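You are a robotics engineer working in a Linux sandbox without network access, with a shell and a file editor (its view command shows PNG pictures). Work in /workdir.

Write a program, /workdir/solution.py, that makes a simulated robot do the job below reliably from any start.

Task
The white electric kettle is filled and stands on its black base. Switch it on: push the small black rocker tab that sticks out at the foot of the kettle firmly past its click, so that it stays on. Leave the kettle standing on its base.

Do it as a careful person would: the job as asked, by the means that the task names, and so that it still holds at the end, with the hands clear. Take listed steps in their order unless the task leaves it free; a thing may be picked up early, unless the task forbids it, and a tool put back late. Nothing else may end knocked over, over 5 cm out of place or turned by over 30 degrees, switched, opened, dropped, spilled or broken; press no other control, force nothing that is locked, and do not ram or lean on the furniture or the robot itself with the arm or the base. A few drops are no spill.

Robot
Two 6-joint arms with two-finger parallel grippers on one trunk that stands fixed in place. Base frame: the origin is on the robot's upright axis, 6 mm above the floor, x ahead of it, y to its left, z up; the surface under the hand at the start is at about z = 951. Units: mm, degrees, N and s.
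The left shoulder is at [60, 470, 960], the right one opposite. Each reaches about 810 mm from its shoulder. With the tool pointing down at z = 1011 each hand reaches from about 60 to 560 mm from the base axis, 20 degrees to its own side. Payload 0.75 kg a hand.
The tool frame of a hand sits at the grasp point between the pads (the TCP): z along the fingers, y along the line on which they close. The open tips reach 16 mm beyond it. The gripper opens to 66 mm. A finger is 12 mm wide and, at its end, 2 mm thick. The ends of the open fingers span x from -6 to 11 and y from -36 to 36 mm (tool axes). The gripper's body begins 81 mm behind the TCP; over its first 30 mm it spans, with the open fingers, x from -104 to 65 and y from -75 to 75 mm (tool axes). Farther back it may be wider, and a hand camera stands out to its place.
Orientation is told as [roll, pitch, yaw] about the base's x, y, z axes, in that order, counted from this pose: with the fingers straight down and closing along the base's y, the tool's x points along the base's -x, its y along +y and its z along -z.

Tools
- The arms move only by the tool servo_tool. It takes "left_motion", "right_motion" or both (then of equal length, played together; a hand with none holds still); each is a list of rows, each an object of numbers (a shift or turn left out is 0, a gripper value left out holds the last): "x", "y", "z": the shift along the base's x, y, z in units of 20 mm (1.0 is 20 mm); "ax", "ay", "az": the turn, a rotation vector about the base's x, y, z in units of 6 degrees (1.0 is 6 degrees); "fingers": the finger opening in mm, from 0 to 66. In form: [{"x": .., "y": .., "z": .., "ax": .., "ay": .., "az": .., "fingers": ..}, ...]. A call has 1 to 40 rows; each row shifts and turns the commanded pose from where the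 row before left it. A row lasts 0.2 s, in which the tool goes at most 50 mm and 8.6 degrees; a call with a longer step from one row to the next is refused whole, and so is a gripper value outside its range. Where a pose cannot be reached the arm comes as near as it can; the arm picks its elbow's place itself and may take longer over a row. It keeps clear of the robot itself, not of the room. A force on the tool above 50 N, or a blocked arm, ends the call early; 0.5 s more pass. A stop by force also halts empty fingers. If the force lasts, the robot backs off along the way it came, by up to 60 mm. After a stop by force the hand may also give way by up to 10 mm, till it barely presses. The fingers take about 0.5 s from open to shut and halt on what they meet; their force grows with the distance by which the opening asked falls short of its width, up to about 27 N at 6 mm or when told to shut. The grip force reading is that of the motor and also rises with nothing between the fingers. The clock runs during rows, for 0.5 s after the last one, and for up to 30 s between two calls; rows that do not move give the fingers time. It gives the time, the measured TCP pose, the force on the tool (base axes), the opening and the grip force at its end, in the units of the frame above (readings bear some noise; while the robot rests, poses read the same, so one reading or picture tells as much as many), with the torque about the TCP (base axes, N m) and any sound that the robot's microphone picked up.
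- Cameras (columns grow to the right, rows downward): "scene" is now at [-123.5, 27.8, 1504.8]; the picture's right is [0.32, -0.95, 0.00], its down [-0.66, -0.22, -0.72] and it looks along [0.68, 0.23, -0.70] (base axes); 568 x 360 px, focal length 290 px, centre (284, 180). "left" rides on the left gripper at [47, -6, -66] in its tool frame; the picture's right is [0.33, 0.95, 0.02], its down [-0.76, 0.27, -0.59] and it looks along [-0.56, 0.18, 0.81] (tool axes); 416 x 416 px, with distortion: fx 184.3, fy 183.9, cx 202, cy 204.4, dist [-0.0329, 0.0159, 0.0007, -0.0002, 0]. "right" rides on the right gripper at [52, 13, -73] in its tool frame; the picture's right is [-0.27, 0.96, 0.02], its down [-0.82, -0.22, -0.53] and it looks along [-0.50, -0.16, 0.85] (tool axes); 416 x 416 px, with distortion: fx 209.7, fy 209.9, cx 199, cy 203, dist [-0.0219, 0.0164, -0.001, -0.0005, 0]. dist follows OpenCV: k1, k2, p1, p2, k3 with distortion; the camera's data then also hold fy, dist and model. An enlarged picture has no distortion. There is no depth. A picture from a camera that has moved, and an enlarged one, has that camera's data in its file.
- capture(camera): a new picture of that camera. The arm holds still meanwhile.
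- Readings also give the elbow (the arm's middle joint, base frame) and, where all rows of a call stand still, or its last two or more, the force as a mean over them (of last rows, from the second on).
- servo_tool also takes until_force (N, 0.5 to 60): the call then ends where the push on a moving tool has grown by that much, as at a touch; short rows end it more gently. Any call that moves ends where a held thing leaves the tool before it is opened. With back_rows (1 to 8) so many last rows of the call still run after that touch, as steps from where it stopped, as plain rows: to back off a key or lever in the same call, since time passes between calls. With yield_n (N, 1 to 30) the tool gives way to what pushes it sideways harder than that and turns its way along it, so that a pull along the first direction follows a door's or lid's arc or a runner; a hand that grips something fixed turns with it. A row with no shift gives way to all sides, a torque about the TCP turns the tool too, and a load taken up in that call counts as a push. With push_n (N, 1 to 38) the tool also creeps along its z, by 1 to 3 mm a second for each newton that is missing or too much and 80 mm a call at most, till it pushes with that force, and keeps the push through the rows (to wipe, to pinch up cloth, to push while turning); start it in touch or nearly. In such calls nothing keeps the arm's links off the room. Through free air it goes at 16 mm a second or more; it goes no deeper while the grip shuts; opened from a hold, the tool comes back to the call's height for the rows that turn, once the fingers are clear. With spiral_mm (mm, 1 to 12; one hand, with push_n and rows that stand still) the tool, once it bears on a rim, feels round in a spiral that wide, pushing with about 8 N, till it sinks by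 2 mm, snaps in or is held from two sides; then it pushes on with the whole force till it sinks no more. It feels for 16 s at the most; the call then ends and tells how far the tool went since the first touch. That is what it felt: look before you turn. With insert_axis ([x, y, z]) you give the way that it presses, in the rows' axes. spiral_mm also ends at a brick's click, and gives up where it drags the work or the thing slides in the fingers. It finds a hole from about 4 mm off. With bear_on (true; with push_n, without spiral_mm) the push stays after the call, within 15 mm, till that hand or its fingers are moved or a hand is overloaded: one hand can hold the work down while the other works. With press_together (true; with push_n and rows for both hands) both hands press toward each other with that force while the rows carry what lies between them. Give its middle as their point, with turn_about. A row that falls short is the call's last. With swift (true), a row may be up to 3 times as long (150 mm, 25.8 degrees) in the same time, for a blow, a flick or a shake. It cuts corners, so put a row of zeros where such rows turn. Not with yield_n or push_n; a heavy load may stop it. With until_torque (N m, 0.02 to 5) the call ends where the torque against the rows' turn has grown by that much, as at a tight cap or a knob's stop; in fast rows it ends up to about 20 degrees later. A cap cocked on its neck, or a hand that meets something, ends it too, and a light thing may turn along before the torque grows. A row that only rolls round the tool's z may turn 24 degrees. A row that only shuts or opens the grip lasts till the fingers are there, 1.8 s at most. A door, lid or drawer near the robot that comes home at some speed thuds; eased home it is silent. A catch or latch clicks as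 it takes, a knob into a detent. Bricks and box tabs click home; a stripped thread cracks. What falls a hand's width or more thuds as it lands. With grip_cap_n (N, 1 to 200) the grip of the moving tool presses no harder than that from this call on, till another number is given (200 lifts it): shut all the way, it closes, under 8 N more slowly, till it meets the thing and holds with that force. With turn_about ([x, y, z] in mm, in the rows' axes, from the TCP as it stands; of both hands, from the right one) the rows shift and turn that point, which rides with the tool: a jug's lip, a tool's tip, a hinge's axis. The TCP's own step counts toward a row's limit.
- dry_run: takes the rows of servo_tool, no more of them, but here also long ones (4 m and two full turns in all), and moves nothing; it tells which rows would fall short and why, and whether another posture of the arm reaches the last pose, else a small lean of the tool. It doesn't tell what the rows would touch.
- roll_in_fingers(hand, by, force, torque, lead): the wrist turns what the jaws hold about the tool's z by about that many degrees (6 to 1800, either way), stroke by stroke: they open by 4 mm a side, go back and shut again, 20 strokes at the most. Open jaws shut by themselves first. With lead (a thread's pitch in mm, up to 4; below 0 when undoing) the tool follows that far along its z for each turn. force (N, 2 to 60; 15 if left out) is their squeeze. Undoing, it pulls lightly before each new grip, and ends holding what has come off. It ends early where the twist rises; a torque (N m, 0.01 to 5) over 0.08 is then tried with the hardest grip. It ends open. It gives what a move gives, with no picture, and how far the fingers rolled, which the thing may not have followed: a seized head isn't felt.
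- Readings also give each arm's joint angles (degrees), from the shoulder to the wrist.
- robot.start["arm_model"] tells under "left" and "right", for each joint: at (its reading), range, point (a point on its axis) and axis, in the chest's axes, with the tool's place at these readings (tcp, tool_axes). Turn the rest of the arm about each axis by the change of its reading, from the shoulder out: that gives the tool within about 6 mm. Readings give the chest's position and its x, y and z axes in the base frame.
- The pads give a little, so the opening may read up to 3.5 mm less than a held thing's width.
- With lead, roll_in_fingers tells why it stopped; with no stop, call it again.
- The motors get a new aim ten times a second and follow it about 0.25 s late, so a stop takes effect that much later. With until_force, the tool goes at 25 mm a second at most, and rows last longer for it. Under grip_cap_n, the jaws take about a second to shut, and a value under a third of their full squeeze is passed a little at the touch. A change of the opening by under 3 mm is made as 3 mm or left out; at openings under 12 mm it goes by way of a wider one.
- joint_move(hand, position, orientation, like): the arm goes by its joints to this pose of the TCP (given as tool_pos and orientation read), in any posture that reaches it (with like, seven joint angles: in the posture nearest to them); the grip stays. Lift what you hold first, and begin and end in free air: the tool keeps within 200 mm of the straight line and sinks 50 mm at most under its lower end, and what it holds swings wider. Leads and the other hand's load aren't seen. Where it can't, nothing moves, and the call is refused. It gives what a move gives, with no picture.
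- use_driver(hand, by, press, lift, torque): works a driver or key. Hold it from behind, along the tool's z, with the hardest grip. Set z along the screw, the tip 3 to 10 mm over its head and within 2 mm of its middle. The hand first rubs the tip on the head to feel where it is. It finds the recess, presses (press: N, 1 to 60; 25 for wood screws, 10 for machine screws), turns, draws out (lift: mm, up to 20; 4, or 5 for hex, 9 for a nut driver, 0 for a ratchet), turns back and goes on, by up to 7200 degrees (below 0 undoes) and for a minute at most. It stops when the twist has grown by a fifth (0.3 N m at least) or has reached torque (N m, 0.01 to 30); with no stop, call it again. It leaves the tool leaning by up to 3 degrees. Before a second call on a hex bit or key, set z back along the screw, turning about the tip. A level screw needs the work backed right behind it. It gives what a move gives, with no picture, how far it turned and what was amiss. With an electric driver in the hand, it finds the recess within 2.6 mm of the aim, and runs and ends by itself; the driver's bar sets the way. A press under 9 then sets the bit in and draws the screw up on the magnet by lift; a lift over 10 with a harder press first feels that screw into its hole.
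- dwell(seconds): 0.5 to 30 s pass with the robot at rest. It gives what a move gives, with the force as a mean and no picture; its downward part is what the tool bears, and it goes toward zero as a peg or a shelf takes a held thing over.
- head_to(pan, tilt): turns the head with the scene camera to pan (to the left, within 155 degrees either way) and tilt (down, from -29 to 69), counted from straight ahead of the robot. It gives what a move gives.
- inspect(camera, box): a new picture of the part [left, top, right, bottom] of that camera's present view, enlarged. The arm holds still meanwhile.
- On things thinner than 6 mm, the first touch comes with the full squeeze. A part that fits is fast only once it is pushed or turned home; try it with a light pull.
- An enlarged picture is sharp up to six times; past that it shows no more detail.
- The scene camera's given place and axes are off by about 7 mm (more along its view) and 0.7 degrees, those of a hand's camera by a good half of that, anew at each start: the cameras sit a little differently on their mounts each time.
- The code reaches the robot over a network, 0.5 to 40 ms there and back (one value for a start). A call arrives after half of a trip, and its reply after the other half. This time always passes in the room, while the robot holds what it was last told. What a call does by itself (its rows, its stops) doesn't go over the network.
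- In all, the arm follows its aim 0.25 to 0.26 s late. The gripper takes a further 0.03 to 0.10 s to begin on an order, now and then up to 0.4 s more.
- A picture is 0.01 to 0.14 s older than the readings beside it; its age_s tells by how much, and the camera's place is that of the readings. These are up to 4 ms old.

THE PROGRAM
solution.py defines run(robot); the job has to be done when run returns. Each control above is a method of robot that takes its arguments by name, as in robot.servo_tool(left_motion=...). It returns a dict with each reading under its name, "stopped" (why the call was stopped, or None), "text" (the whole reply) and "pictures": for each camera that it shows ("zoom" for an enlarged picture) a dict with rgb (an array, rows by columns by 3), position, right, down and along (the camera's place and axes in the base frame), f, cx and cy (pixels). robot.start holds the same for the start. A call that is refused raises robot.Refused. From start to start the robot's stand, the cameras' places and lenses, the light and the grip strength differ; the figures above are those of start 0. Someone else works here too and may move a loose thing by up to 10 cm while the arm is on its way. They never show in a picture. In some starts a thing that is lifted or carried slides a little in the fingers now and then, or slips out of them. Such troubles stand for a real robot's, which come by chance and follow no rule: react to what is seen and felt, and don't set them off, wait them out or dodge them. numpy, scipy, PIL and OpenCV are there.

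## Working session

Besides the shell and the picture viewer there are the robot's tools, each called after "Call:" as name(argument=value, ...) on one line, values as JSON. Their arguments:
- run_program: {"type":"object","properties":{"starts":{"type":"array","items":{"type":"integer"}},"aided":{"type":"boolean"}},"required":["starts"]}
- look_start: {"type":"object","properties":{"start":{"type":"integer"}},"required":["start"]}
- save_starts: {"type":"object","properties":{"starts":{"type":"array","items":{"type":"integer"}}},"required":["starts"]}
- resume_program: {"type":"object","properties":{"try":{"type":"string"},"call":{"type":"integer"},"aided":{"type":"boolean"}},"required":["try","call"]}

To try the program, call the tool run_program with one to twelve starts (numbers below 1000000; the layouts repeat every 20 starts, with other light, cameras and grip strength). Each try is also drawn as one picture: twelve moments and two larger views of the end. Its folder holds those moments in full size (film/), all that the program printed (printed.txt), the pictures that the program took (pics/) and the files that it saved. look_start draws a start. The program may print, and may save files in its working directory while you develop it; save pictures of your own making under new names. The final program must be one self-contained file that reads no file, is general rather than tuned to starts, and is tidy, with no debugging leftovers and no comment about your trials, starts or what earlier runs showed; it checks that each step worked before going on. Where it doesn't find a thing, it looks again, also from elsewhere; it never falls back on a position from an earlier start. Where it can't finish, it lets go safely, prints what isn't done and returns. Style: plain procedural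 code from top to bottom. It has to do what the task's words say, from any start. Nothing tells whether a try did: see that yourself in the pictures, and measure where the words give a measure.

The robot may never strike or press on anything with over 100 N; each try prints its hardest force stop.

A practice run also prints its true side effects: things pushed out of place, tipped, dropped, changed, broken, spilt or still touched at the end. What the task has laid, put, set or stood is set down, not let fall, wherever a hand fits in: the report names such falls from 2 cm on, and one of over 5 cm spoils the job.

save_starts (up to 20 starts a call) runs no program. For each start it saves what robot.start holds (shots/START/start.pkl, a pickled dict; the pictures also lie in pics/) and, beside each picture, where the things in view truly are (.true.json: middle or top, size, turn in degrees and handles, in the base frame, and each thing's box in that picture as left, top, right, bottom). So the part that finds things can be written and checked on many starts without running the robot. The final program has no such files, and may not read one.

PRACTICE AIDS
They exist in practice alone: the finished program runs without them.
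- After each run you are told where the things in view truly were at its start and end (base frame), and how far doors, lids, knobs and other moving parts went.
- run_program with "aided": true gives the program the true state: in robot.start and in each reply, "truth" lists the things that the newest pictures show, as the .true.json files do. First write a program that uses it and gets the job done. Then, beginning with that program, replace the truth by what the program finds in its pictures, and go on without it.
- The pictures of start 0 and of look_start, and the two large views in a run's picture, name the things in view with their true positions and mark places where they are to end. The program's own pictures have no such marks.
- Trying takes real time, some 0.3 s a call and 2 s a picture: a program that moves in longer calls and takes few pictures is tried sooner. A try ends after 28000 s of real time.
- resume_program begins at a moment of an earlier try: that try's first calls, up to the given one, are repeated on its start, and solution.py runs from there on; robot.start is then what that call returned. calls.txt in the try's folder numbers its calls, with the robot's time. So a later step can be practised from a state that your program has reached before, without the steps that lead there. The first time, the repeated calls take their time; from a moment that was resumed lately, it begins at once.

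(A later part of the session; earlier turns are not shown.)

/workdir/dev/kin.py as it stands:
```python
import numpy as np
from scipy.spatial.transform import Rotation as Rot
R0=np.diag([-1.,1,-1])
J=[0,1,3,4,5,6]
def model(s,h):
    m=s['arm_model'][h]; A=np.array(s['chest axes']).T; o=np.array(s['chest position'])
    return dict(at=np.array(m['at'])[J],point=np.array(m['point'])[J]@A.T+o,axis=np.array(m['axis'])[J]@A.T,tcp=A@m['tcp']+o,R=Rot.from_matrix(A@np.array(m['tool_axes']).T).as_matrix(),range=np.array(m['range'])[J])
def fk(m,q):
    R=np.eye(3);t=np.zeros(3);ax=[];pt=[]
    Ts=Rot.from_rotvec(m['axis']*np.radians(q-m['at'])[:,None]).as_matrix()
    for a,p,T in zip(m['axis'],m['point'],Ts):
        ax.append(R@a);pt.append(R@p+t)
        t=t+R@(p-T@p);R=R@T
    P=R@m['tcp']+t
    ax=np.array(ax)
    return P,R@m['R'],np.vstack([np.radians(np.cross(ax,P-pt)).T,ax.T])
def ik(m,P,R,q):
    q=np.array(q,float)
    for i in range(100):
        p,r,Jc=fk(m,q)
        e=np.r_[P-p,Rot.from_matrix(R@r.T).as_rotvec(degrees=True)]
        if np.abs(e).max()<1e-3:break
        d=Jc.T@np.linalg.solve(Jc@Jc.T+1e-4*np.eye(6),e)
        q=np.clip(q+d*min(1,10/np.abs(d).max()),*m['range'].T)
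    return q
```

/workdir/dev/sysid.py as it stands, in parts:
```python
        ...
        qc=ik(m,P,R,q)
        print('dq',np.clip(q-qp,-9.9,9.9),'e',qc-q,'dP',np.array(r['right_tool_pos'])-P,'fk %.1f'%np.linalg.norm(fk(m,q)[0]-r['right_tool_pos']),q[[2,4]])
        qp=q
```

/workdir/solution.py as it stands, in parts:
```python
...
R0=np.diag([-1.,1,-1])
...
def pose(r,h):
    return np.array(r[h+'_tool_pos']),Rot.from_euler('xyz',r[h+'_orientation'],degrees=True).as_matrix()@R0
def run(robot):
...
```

View /workdir/pics/a.png

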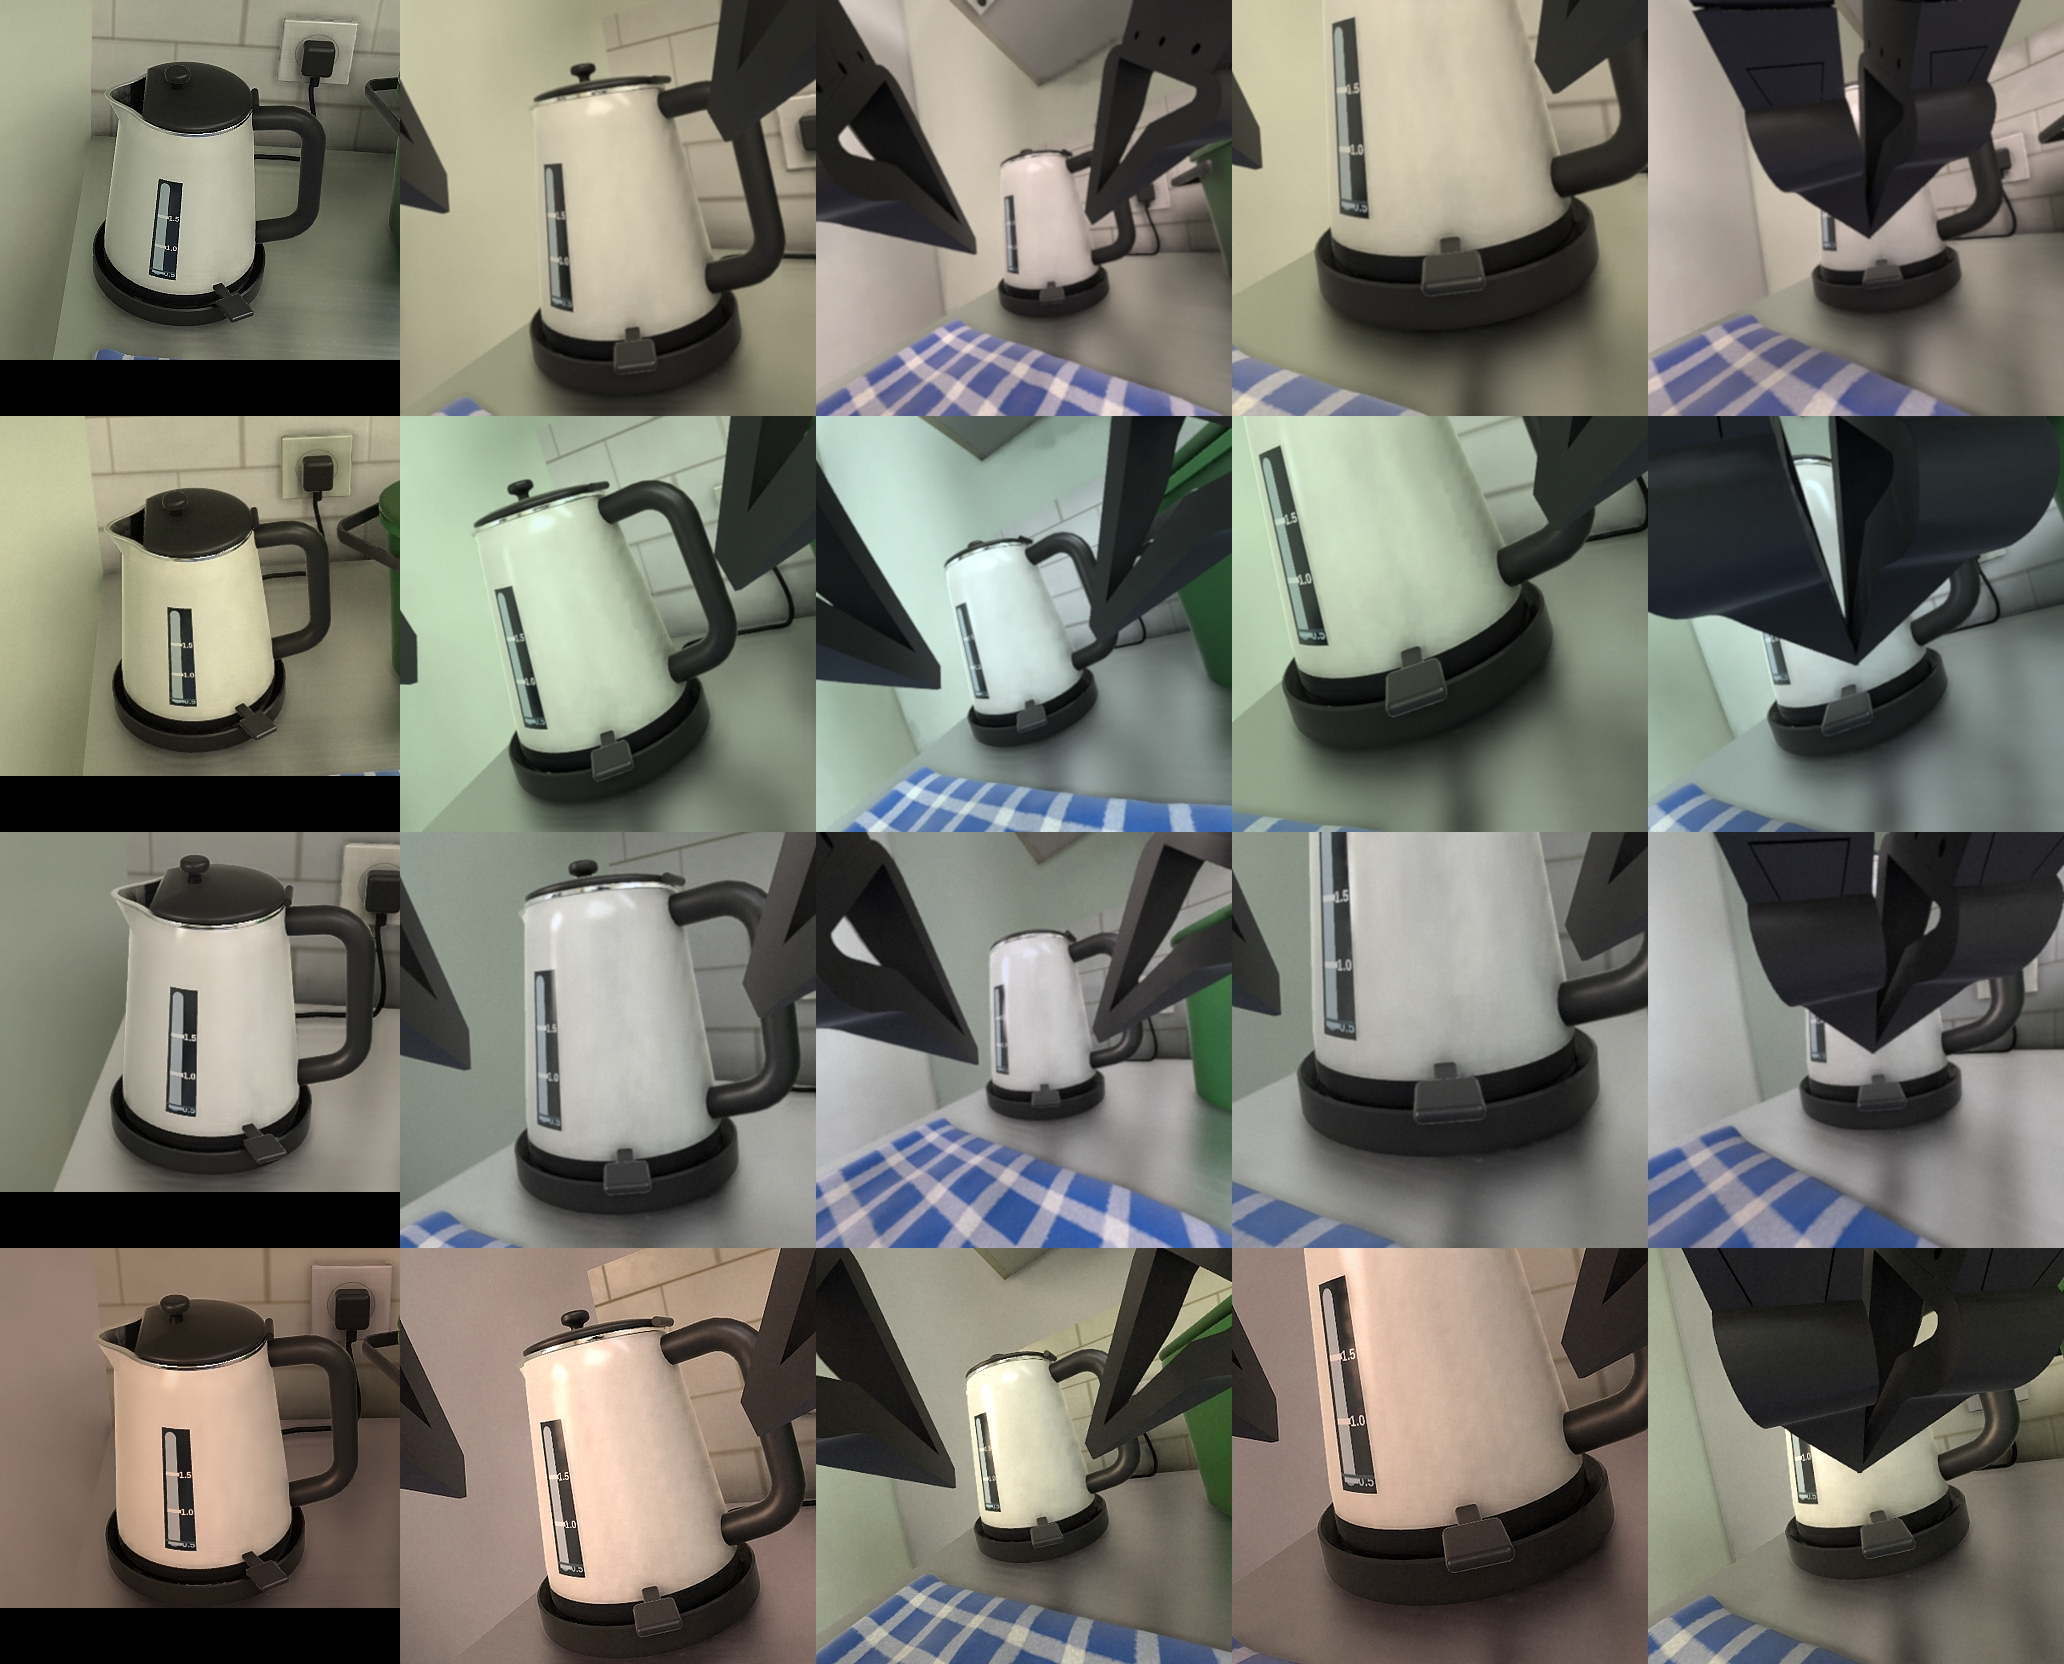

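```bash
cd /workdir/dev; cat > vis.py <<'EOF'
import numpy as np, cv2
from scipy.spatial.transform import Rotation as Rot
from scipy.optimize import least_squares
UP=np.array([0,0,1.])
S0=dict(hb=23.,rf=78.,zf=31.,rl=60.,zl=211.,ga=-30.,gw=13.,gz0=46.,gz1=155.,gr0=78.,gr1=69.,
        ha=60.,hr=11.,h0z=62.,h1r=122.,h1z=72.,h2r=126.,h2z=187.,h3z=190.,hc=28.,hc2=28.,
        kz=236.,ko=12.,kr=12.,kh=7.,tz=38.,th=3.5,t0=97.,t1=125.,tw=14.,sw=6.,sr=78.,sh=3.,dome=12.)
def unit(v): return v/np.linalg.norm(v,axis=-1,keepdims=True)
def project(pic,X):
    d=(X-pic['position'])@np.array([pic['right'],pic['down'],pic['along']]).T
    z=np.maximum(d[...,2],1.)
    x,y=d[...,0]/z,d[...,1]/z
    k1,k2,p1,p2,k3=pic.get('dist',np.zeros(5))
    r=np.minimum(x*x+y*y,3.)
    g=1+r*(k1+r*(k2+r*k3))
    return np.stack([pic['cx']+pic['f']*(x*g+2*p1*x*y+p2*(r+2*x*x)),pic['cy']+pic.get('fy',pic['f'])*(y*g+p1*(r+2*y*y)+2*p2*x*y)],-1)
def line(a,b,n):
    a,b=np.array(a,float),np.array(b,float)
    t=(np.arange(n)[:,None]+.7)/(n+.4)
    return a+t*(b-a),np.tile(unit(b-a),(n,1))
def arc(r,z,a0,a1,n):
    a=np.linspace(a0,a1,n)
    return np.c_[r*np.cos(a),r*np.sin(a),np.full(n,z)],np.sign(a1-a0)*np.c_[-np.sin(a),np.cos(a),0*a]
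def turn(e,deg):
    R=Rot.from_euler('z',deg,degrees=True).as_matrix()
    return e[0]@R.T,e[1]@R.T
def outline(eye,S):
    """dark lies on the left of the tangent, as seen"""
    g=type('S',(),S)
    az=np.arctan2(eye[1],eye[0]); D=np.hypot(*eye[:2])
    E={}
    w=np.arccos(g.rf/D)-.15
    E['ring']=arc(g.rf,g.zf,az+w,az-w,44)
    w=np.arccos(90/D)
    E['base']=arc(90,0,az-w+.1,az+w-.1,40)
    c,s=np.cos(az+w)*90,np.sin(az+w)*90
    E['baseR']=line([c,s,2],[c,s,g.hb-2],5)
    c,s=np.cos(az-w)*90,np.sin(az-w)*90
    E['baseL']=line([c,s,g.hb-2],[c,s,2],5)
    E['rimR']=arc(90,g.hb,az+w+.05,az+w+.4,4)
    E['rimL']=arc(90,g.hb,az-w-.4,az-w-.05,4)
    w=np.arccos(g.rl/D)-.2
    E['lid']=arc(g.rl,g.zl,max(az-w,-1.2),az+w,22)
    G=[[g.gr0,-g.gw,g.gz0],[g.gr0,g.gw,g.gz0],[g.gr1,g.gw,g.gz1],[g.gr1,-g.gw,g.gz1]]
    for i,n in enumerate((5,16,5,16)): E['gauge%d'%i]=turn(line(G[i],G[(i+1)%4],n),g.ga)
    K=np.array([[80,0,g.h0z],[g.h1r,0,g.h1z],[g.h2r,0,g.h2z],[68,0,g.h3z]])
    d=unit(np.diff(K,axis=0)); t=np.linspace(.1,.9,5)[:,None]
    parts=[line(K[0],K[1]-d[0]*g.hc,3),line(K[1]+d[1]*g.hc,K[2]-d[1]*g.hc2,9),line(K[2]+d[2]*g.hc2,K[3],4)]
    for i,c in ((1,g.hc),(2,g.hc2)):
        parts.append((K[i]-d[i-1]*c*(1-t)**2+d[i]*c*t**2,unit(d[i-1]*(1-t)+d[i]*t)))
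    C,T=turn([np.vstack(x) for x in zip(*parts)],g.ha)
    side=unit(np.cross(T,eye-C))
    E['handleO']=(C+g.hr*side,T);E['handleI']=(C-g.hr*side,-T)
    kc=np.array([-g.ko*np.cos(np.radians(g.ha)),-g.ko*np.sin(np.radians(g.ha)),g.kz]); sc=np.array([g.kr,g.kr,g.kh])
    v=unit((eye-kc)/sc); e1=unit(np.cross(UP,v)); e2=np.cross(v,e1); a=np.linspace(0,np.pi,7)[:,None]
    E['knob']=(kc+sc*(e1*np.cos(a)+e2*np.sin(a)),unit(sc*(e2*np.cos(a)-e1*np.sin(a))))
    E['root']=line([g.sr,g.sw-1,g.tz+g.sh],[g.sr,1-g.sw,g.tz+g.sh],4)
    def rod(a,b,n,r):
        C,T=line(a,b,n); return C+r*unit(np.cross(T,eye-C)),T
    y=g.sw-g.sh
    E['stemR']=rod([g.sr+9,y,g.tz],[g.sr+1,y,g.tz],3,g.sh)
    E['stemL']=rod([g.sr+1,-y,g.tz],[g.sr+9,-y,g.tz],3,g.sh)
    a,b,y=g.t0+g.th,g.t1-g.th,g.tw-g.th
    E['tabL']=rod([a,-y,g.tz],[b,-y,g.tz],6,g.th)
    E['tabF']=rod([b,-y,g.tz],[b,y,g.tz],6,g.th)
    E['tabR']=rod([b,y,g.tz],[a,y,g.tz],6,g.th)
    E['tabB1']=rod([a,y+1,g.tz],[a,g.sw+1.5,g.tz],2,g.th)
    E['tabB2']=rod([a,-g.sw-1.5,g.tz],[a,-y-1,g.tz],2,g.th)
    names=np.concatenate([[k]*len(v[0]) for k,v in E.items()])
    P=np.vstack([v[0] for v in E.values()]);T=np.vstack([v[1] for v in E.values()])
    def at(z): return P+(eye-P)*((z-P[:,2])/(eye[2]-P[:,2]))[:,None]
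    istab=np.array([n.startswith(('tab','stem','root')) for n in names])
    q=at(g.tz)
    hid=(q[:,0]>70)&(q[:,0]<g.t1+10)&(np.abs(q[:,1])<np.where(q[:,0]>g.t0-12,g.tw+3,g.sw+3))&(P[:,2]<g.tz)&~istab
    dark=istab&(np.hypot(*at(g.zf)[:,:2].T)>g.rf)&(at(g.zf)[:,0]>0)&((np.hypot(*at(0)[:,:2].T)<90)|(np.hypot(*at(g.hb)[:,:2].T)<90))
    T=np.where(dark[:,None],-T,T)
    hid|=(names=='knob')&(eye[2]<g.zl-.1*D)
    return P,T,~hid,names
def gray(pic,blur=.7):
    return cv2.GaussianBlur(np.sqrt(pic['rgb'].astype(np.float32).mean(2)),(0,0),blur)
def edges(img,u,n,reach):
    t=np.arange(-reach-1,reach+1.01,.5)
    m=(u[:,None]+t[None,:,None]*n[:,None]).astype(np.float32)
    prof=cv2.remap(img,m[...,0],m[...,1],cv2.INTER_LINEAR,borderMode=cv2.BORDER_REPLICATE)
    g=prof[:,2:]-prof[:,:-2]; t=t[1:-1]
    peak=(g[:,1:-1]>=g[:,2:])&(g[:,1:-1]>g[:,:-2])&(g[:,1:-1]>.08)
    sc=np.where(peak,np.sqrt(np.abs(g[:,1:-1]))*np.exp(-.5*(t[1:-1]/reach/.8)**2),0)
    k=sc.argmax(1)+1;i=np.arange(len(u))
    a,b,c=g[i,k-1],g[i,k],g[i,k+1]
    off=t[k]+.25*(a-c)/np.minimum(a-2*b+c,-1e-6)
    ok=sc.max(1)>0
    return np.where(ok,off,0),np.where(ok,b,0)
def place(pic,pose,S):
    p,R=pose
    P,T,vis,names=outline((pic['position']-p)@R,S)
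    u=project(pic,P@R.T+p); t=unit(project(pic,(P+.5*T)@R.T+p)-u)
    h,w=pic['rgb'].shape[:2]
    vis=vis&(u[:,0]>3)&(u[:,0]<w-4)&(u[:,1]>3)&(u[:,1]<h-4)
    return P,u,np.c_[-t[:,1],t[:,0]],vis,names
def draw(pic,pose,S,k=2):
    im=cv2.resize(pic['rgb'][:,:,::-1],None,fx=k,fy=k,interpolation=cv2.INTER_CUBIC)
    P,u,n,vis,names=place(pic,pose,S)
    for a,b in zip(((u+.5)*k-.5)[vis],n[vis]):
        cv2.line(im,tuple(np.int32(np.round(a))),tuple(np.int32(np.round(a+b*5))),(0,255,0),1)
        cv2.circle(im,tuple(np.int32(np.round(a))),1,(0,0,255),-1)
    return im
def fit(pic,pose,S,reaches,sig=(30,3)):
    img=gray(pic); p0,R0=pose; x=np.zeros(6)
    def mk(x): return p0+x[:3],Rot.from_rotvec(x[3:],degrees=True).as_matrix()@R0
    for reach in reaches:
        P,u,n,vis,names=place(pic,mk(x),S)
        off,st=edges(img,u,n,reach); ok=vis&(st>0)
        tgt=(u+off[:,None]*n)[ok]; w=np.sqrt(np.minimum(st[ok],1))
        def res(x):
            p,R=mk(x); e=((project(pic,P[ok]@R.T+p)-tgt)*n[ok]).sum(1)
            c=max(.7,reach/4)
            return np.r_[w*np.sign(e)*c*np.sqrt(np.log1p((e/c)**2)),x[:3]/sig[0],x[3:]/sig[1]]
        x=least_squares(res,x,method='lm',diff_step=None,max_nfev=100).x
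    return mk(x),(ok&(np.abs(off)<1.5)).sum()/vis.sum()
def coarse(pic,pose,S,rad):
    img=gray(pic,2.)
    gx,gy=cv2.Sobel(img,-1,1,0)/8,cv2.Sobel(img,-1,0,1)/8
    G=np.dstack([gx,gy])/(np.hypot(gx,gy)+.15)[...,None]
    G=np.pad(G,((rad,rad),(rad,rad),(0,0)))
    P,u,n,vis,names=place(pic,pose,S)
    sc=sum(G[y:y+2*rad+1,x:x+2*rad+1]@m.astype(np.float32) for (x,y),m in zip(np.round(u[vis]).astype(int),n[vis]))
    dy,dx=np.array(np.unravel_index(sc.argmax(),sc.shape))-rad
    c=u[vis].mean(0)
    ray=lambda u: unit(pic['along']+pic['right']*(u[0]-pic['cx'])/pic['f']+pic['down']*(u[1]-pic['cy'])/pic['f'])
    Q=Rot.from_rotvec(np.cross(ray(c),ray(c+[dx,dy]))).as_matrix()
    return pic['position']+Q@(pose[0]-pic['position']),Q@pose[1]
EOF
cat > cal0.py <<'EOF'
import pickle,glob
from vis import *
data=[]
for s in (0,4,2,18,15,9,6,13):
    st,moves,pics=pickle.load(open(f'../runs/006_start{s}/log.pkl','rb'))
    sw=st['truth'][0]; c=np.array(sw['centre']); a=sw['axis']; out=unit(np.array([a[1],-a[0],0]))
    sc=c[2]/955
    K=c-sc*(111*out+38*UP); R=np.c_[out,np.cross(UP,out),UP]
    for tag,r,pic,tr in pics:
        if tag=='scene':continue
        pose=(pic['position']+(K-pic['position'])/sc,R)
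        pose=coarse(pic,pose,S0,70)
        pose,q=fit(pic,pose,S0,[10,8,6,4,3] if 'zoom' in tag else [6,4,3,2])
        data.append([s,tag,pic,pose,r]); print(s,tag,round(q,2),end='; ')
pickle.dump(data,open('cal.pkl','wb'))
ims=[draw(d[2],d[3],S0) for d in data if d[0]==15 and 'zoom' in d[1]]
a=np.zeros((832,720,3),np.uint8);a[:720]=ims[0][:,200:920]
cv2.imwrite('../pics/a.png',np.hstack([a]+[i[::-1,::-1] for i in ims[1:]]))
EOF
python3 cal0.py
```

```text
0 scene_zoom 0.69; 0 far 0.71; 0 far_zoom 0.62; 0 mid 0.7; 0 mid_zoom 0.66; 0 hover 0.57; 0 low 0.54; 4 scene_zoom 0.7; 4 far 0.72; 4 far_zoom 0.56; 4 mid 0.71; 4 mid_zoom 0.41; 4 hover 0.56; 4 low 0.55; 2 scene_zoom 0.7; 2 far 0.78; 2 far_zoom 0.63; 2 mid 0.72; 2 mid_zoom 0.61; 2 hover 0.61; 2 low 0.59; 18 scene_zoom 0.7; 18 far 0.74; 18 far_zoom 0.62; 18 mid 0.7; 18 mid_zoom 0.54; 18 hover 0.56; 18 low 0.46; 15 scene_zoom 0.72; 15 far 0.71; 15 far_zoom 0.59; 15 mid 0.66; 15 mid_zoom 0.54; 15 hover 0.59; 15 low 0.58; 9 scene_zoom 0.72; 9 far 0.71; 9 far_zoom 0.61; 9 mid 0.67; 9 mid_zoom 0.6; 9 hover 0.57; 9 low 0.49; 6 scene_zoom 0.7; 6 far 0.73; 6 far_zoom 0.6; 6 mid 0.66; 6 mid_zoom 0.67; 6 hover 0.58; 6 low 0.56; 13 scene_zoom 0.7; 13 far 0.71; 13 far_zoom 0.65; 13 mid 0.68; 13 mid_zoom 0.55; 13 hover 0.62; 13 low 0.56; 
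```

View /workdir/pics/a.png

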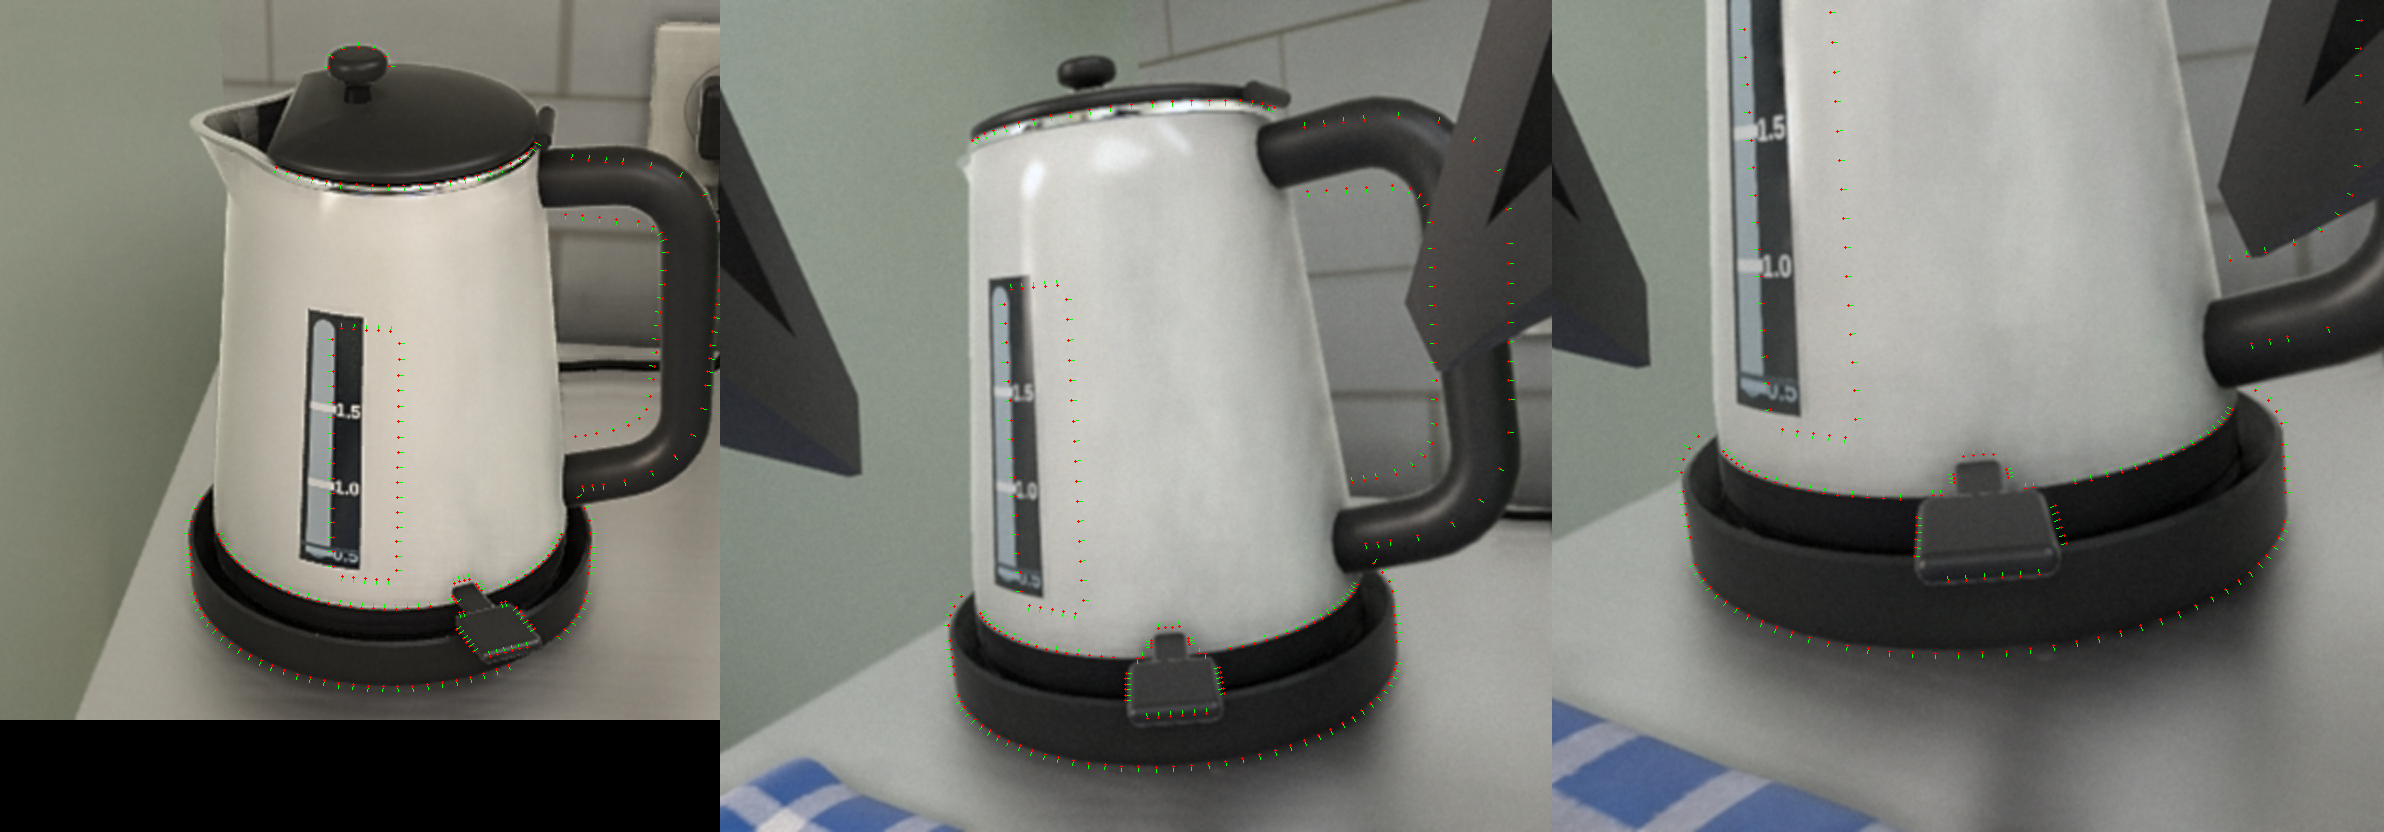

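```bash
cd /workdir/dev; cat > cal1.py <<'EOF'
import pickle
from vis import *
data=[d for d in pickle.load(open('cal.pkl','rb')) if 'zoom' in d[1]]
S=dict(S0); S.update(ga=-41,gw=11,gz0=49,gz1=158,h0z=55,h1z=62,h2z=192,h3z=194,h1r=124,t1=127)
S.pop('dome')
keys=[k for k in S if k not in ('hb',)]
def mk(pose,x): return pose[0]+x[:3],Rot.from_rotvec(x[3:],degrees=True).as_matrix()@pose[1]
for reach in (8,8,6,6,5,4,4,3,3,2.5,2.5,2.5):
    N=len(keys)+6*len(data); H=np.eye(N)*1e-2; b=np.zeros(N); allr=[]
    for i,d in enumerate(data):
        pic,pose=d[2],d[3]
        P,u,n,vis,names=place(pic,pose,S)
        off,st=edges(gray(pic),u,n,reach); ok=vis&(st>0)
        w=np.minimum(st,1)*ok/(1+(off/max(.7,reach/4))**2)
        Jm=np.zeros((len(u),N))
        for j,k in enumerate(keys):
            S2=dict(S);S2[k]+=.01
            Jm[:,j]=((place(pic,pose,S2)[1]-u)*n).sum(1)/.01
        for j in range(6):
            Jm[:,len(keys)+6*i+j]=((place(pic,mk(pose,np.eye(6)[j]*.01),S)[1]-u)*n).sum(1)/.01
        H+=Jm.T@(Jm*w[:,None]); b+=Jm.T@(w*off); allr.append((ok&(np.abs(off)<1)).sum()/vis.sum())
        if d[1]=='scene_zoom':
            tilt=np.degrees(np.cross(pose[1][:,2],UP))
            for j in range(2):
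                a=len(keys)+6*i+3+j; H[a,a]+=4; b[a]+=4*tilt[j]
    for j,k in enumerate(keys): H[j,j]+=.5
    x=np.linalg.solve(H,b)
    for j,k in enumerate(keys): S[k]+=x[j]
    for i,d in enumerate(data): d[3]=mk(d[3],x[len(keys)+6*i:][:6])
    print(reach,np.mean(allr).round(3))
print(np.round(allr,2))
print({k:round(float(v),1) for k,v in S.items()})
for d in data: print(d[0],d[1],np.degrees(np.cross(d[3][1][:,2],UP)).round(1)[:2],np.degrees(np.arctan2(-d[3][1][1,0],-d[3][1][0,0])).round(1),end=' | ')
pickle.dump((S,data),open('cal1.pkl','wb'))
rows=[]
for s in (15,18):
    ims=[draw(d[2],d[3],S) for d in data if d[0]==s]
    a=np.zeros((832,760,3),np.uint8);a[:720]=ims[0][:,200:960]
    rows.append(np.hstack([a]+[i[::-1,::-1] for i in ims[1:]]))
cv2.imwrite('../pics/a.png',np.vstack(rows))
EOF
time python3 cal1.py
```

```text
8 0.536
8 0.804
6 0.862
6 0.866
5 0.869
4 0.875
4 0.876
3 0.876
3 0.876
2.5 0.878
2.5 0.877
2.5 0.875
[0.92 0.88 0.79 0.96 0.82 0.78 0.94 0.9  0.84 0.94 0.91 0.77 0.92 0.85
 0.84 0.94 0.85 0.79 0.93 0.9  0.86 0.94 0.92 0.8 ]
{'hb': 23.0, 'rf': 78.8, 'zf': 31.1, 'rl': 59.4, 'zl': 211.2, 'ga': -42.1, 'gw': 12.4, 'gz0': 49.1, 'gz1': 159.5, 'gr0': 76.9, 'gr1': 65.3, 'ha': 59.8, 'hr': 11.0, 'h0z': 51.8, 'h1r': 128.5, 'h1z': 64.3, 'h2r': 120.6, 'h2z': 198.3, 'h3z': 192.6, 'hc': 28.6, 'hc2': 36.1, 'kz': 239.0, 'ko': 12.8, 'kr': 11.1, 'kh': 3.3, 'tz': 35.4, 'th': 3.4, 't0': 94.6, 't1': 125.5, 'tw': 13.5, 'sw': 5.1, 'sr': 78.1, 'sh': 3.4}
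0 scene_zoom [0.3 0.2] 33.5 | 0 far_zoom [-1.7 -1.8] 34.4 | 0 mid_zoom [-1.9 -1.7] 34.2 | 4 scene_zoom [-0.9  0.2] 25.5 | 4 far_zoom [-3.8 -1.6] 22.4 | 4 mid_zoom [-3.8 -1.7] 22.1 | 2 scene_zoom [0.3 0.7] 26.1 | 2 far_zoom [-1.2 -1.2] 25.9 | 2 mid_zoom [-1.3 -1.2] 25.8 | 18 scene_zoom [-0.5 -0.7] 36.3 | 18 far_zoom [1.5 3.7] 38.9 | 18 mid_zoom [1.6 3.6] 38.8 | 15 scene_zoom [ 0.4 -0.5] 22.9 | 15 far_zoom [-2.1 -0.9] 21.6 | 15 mid_zoom [-2.1 -1. ] 21.6 | 9 scene_zoom [-0.3 -0.1] 25.7 | 9 far_zoom [ 0.3 -1.2] 27.1 | 9 mid_zoom [ 0.2 -1. ] 26.8 | 6 scene_zoom [ 0.1 -0.5] 32.6 | 6 far_zoom [ 3.4 -0.6] 32.2 | 6 mid_zoom [ 3.3 -0.7] 32.5 | 13 scene_zoom [ 0.5 -0. ] 29.9 | 13 far_zoom [1.  2.2] 32.2 | 13 mid_zoom [0.9 1.9] 32.4 | 
real	0m11.713s
user	0m23.024s
sys	0m0.072s
```

View /workdir/pics/a.png

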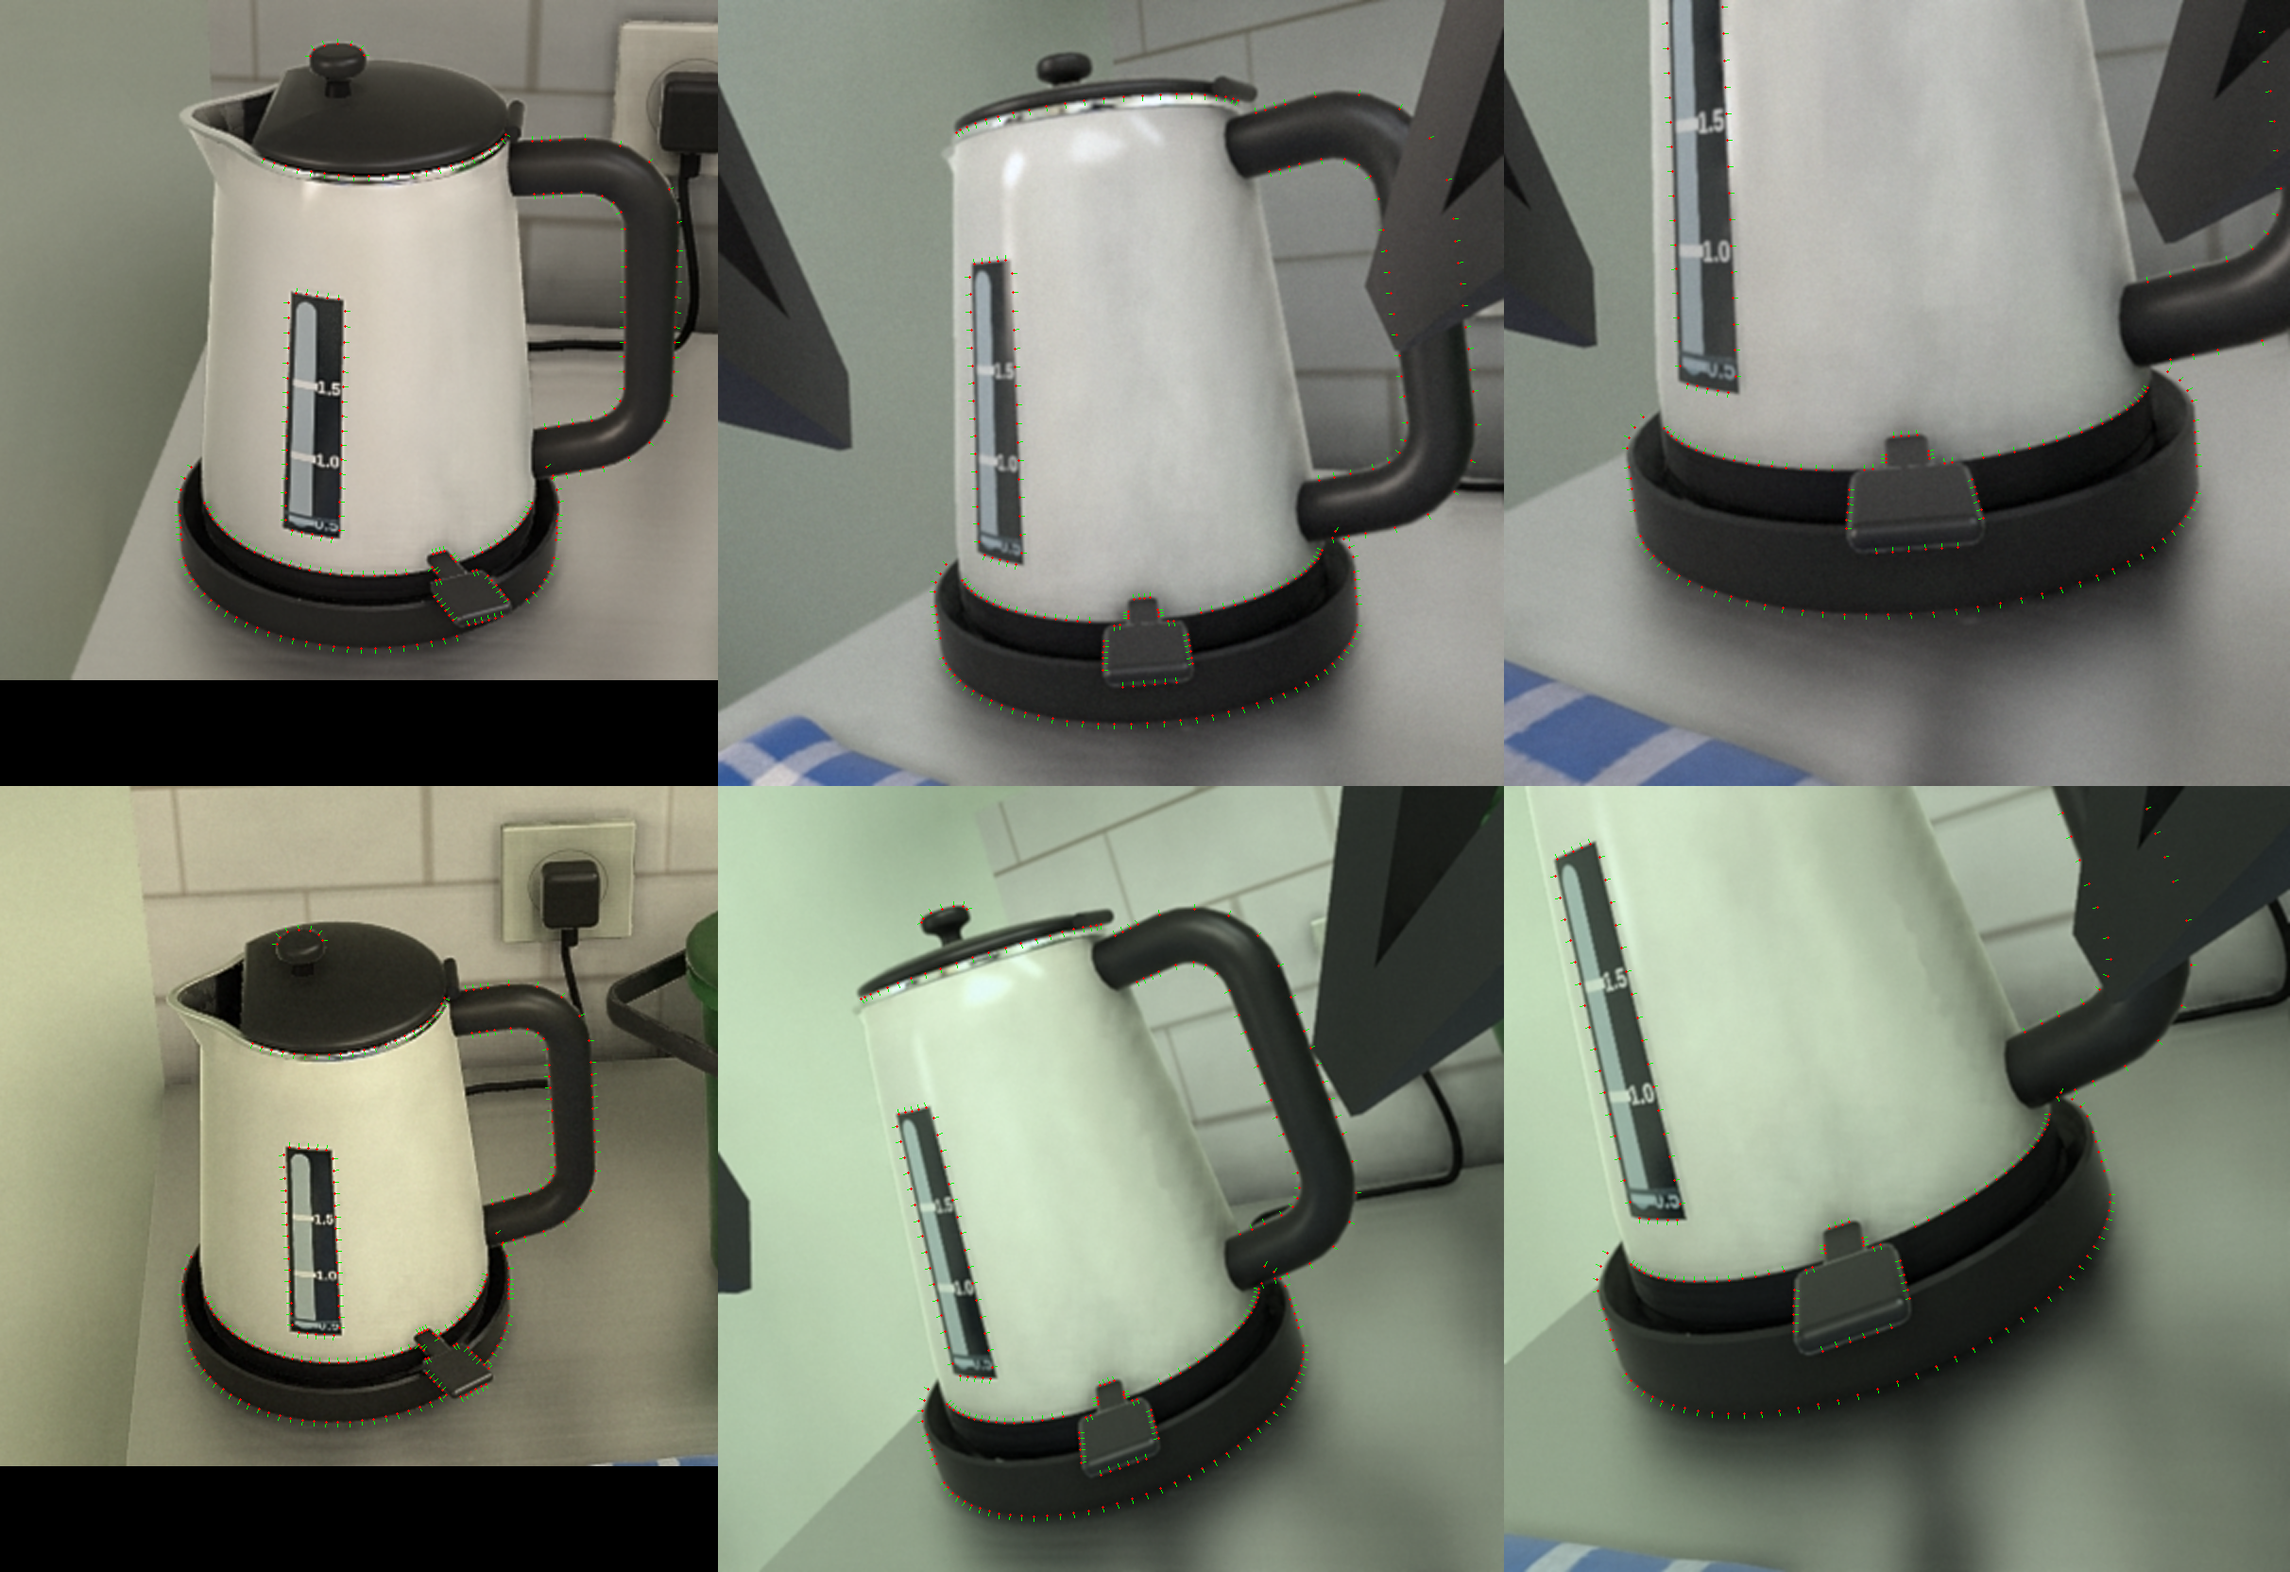

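```bash
cd /workdir/dev; sed -i "s/keys=\[k for k in S if k not in ('hb',)\]/keys=list(S);S['hb']=21/" cal1.py; python3 cal1.py | grep hb; cat > cal2.py <<'EOF'
import pickle,os
from vis import *
from kin import R0
np.set_printoptions(precision=1,suppress=True,linewidth=200)
F=dict(xa=-6.,xb=6.,t=2.,xc=-14.,xf=15.,yf=15.,y0=0.,yc=0.,zb=16.)
def fingers(F,w):
    g=type('F',(),F); out=[]
    for s in (1,-1):
        V=np.array([[g.xc,g.yc,-20],[g.xa,g.y0,16],[g.xb,g.y0,g.zb],[g.xb,g.t,g.zb],[g.xf,g.yf,-10]])+[0,w/2,0]
        V[:,1]*=s
        for i,n in enumerate((12,6,1,12)):
            P,T=line(V[i],V[i+1],n); out.append((P,T*s))
    return [np.vstack(x) for x in zip(*out)]
def pl(pic,pose,F,w):
    p,R=pose;P,T=fingers(F,w)
    u=project(pic,P@R.T+p); t=unit(project(pic,(P+.5*T)@R.T+p)-u)
    return u,-np.c_[-t[:,1],t[:,0]]
data=[]
for i in sorted(map(int,os.listdir('../shots'))):
    s=pickle.load(open(f'../shots/{i}/start.pkl','rb'))
    for h in ('left','right'):
        pic=s['pictures'][h]
        pose=[np.array(s[h+'_tool_pos']),Rot.from_euler('xyz',s[h+'_orientation'],degrees=True).as_matrix()@R0]
        w=s[h+'_gripper_width']
        img=gray(pic,1.5); gx,gy=cv2.Sobel(img,-1,1,0)/8,cv2.Sobel(img,-1,0,1)/8
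        G=np.dstack([gx,gy])/(np.hypot(gx,gy)+.3)[...,None]
        u,n=pl(pic,pose,F,w); P,T=fingers(F,w)
        a=np.arange(-10,10.1,1); D=np.stack(np.meshgrid(a,a,np.arange(-16,17,2)),-1).reshape(-1,3)@np.array([pic['right'],pic['down'],pic['along']])
        U=np.clip(np.round(project(pic,(P@pose[1].T+pose[0])[None]+D[:,None])).astype(int),0,415)
        d=D[(G[U[...,1],U[...,0]]*n).sum((1,2)).argmax()]
        data.append([i,h,pic,pose,w,d,gray(pic)])
keys=list(F)
for reach in (10,8,6,5,4,3,3,2,2,2):
    N=len(keys)+3*len(data); H=np.eye(N)*1e-3; b=np.zeros(N); allr=[]
    for i,d in enumerate(data):
        _,_,pic,pose,wd,dd,img=d
        ps=(pose[0]+dd,pose[1])
        u,n=pl(pic,ps,F,wd)
        off,st=edges(img,u,n,reach); ok=st>0
        w=np.minimum(st,1)*ok/(1+(off/max(.7,reach/3))**2)
        Jm=np.zeros((len(u),N))
        for j,k in enumerate(keys):
            F2=dict(F);F2[k]+=.01
            Jm[:,j]=((pl(pic,ps,F2,wd)[0]-u)*n).sum(1)/.01
        for j in range(3):
            a=len(keys)+3*i+j
            Jm[:,a]=((pl(pic,(ps[0]+np.eye(3)[j]*.01,ps[1]),F,wd)[0]-u)*n).sum(1)/.01
            H[a,a]+=.03;b[a]-=.03*dd[j]
        H+=Jm.T@(Jm*w[:,None]); b+=Jm.T@(w*off); allr.append((ok&(np.abs(off)<1)).mean())
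    x=np.linalg.solve(H,b)
    for j,k in enumerate(keys): F[k]+=x[j]
    for i,d in enumerate(data): d[5]=d[5]+x[len(keys)+3*i:][:3]
    print(reach,np.mean(allr).round(3),np.min(allr))
print({k:round(float(v),2) for k,v in F.items()})
for h in ('left','right'):
    D=np.array([d[5]@d[3][1] for d in data if d[1]==h]); print(D.mean(0),D.std(0),np.abs(D).max(0))
ims=[]
for d in data[:6]:
    im=cv2.resize(d[2]['rgb'][:,:,::-1],None,fx=2,fy=2)
    for dd,col in ((0,(255,0,0)),(d[5],(0,0,255))):
        u,n=pl(d[2],(d[3][0]+dd,d[3][1]),F,d[4])
        for a,m in zip(u*2+.5,n): cv2.line(im,tuple(np.int32(a)),tuple(np.int32(a+m*5)),col,1)
    ims.append(im[200:600])
cv2.imwrite('../pics/a.png',np.vstack([np.hstack(ims[k*2:k*2+2]) for k in range(3)]))
EOF
time python3 cal2.py
```

```text
{'hb': 19.5, 'rf': 78.8, 'zf': 31.0, 'rl': 58.9, 'zl': 210.5, 'ga': -42.0, 'gw': 12.3, 'gz0': 48.9, 'gz1': 158.9, 'gr0': 76.8, 'gr1': 65.0, 'ha': 59.9, 'hr': 11.0, 'h0z': 51.5, 'h1r': 128.1, 'h1z': 64.0, 'h2r': 120.0, 'h2z': 197.7, 'h3z': 192.0, 'hc': 28.4, 'hc2': 36.0, 'kz': 238.4, 'ko': 12.8, 'kr': 11.0, 'kh': 2.7, 'tz': 35.6, 'th': 3.3, 't0': 94.8, 't1': 125.6, 'tw': 13.4, 'sw': 5.1, 'sr': 78.1, 'sh': 3.1}
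10 0.269 0.06451612903225806
8 0.47 0.0967741935483871
6 0.791 0.0967741935483871
5 0.906 0.16129032258064516
4 0.924 0.20967741935483872
3 0.929 0.3387096774193548
3 0.93 0.3548387096774194
2 0.93 0.3548387096774194
2 0.93 0.3548387096774194
2 0.928 0.3548387096774194
{'xa': -0.7, 'xb': 8.92, 't': 1.58, 'xc': -13.67, 'xf': 13.68, 'yf': 14.25, 'y0': -0.39, 'yc': 3.15, 'zb': 16.08}
[ 0.3  0.2 -1. ] [3.2 3.4 4.4] [ 8.3  8.5 13.4]
[-0.3 -1.3 -0.3] [4.2 2.9 5.5] [12.1  7.9 14. ]
real	0m8.211s
user	0m10.837s
sys	0m1.087s
```

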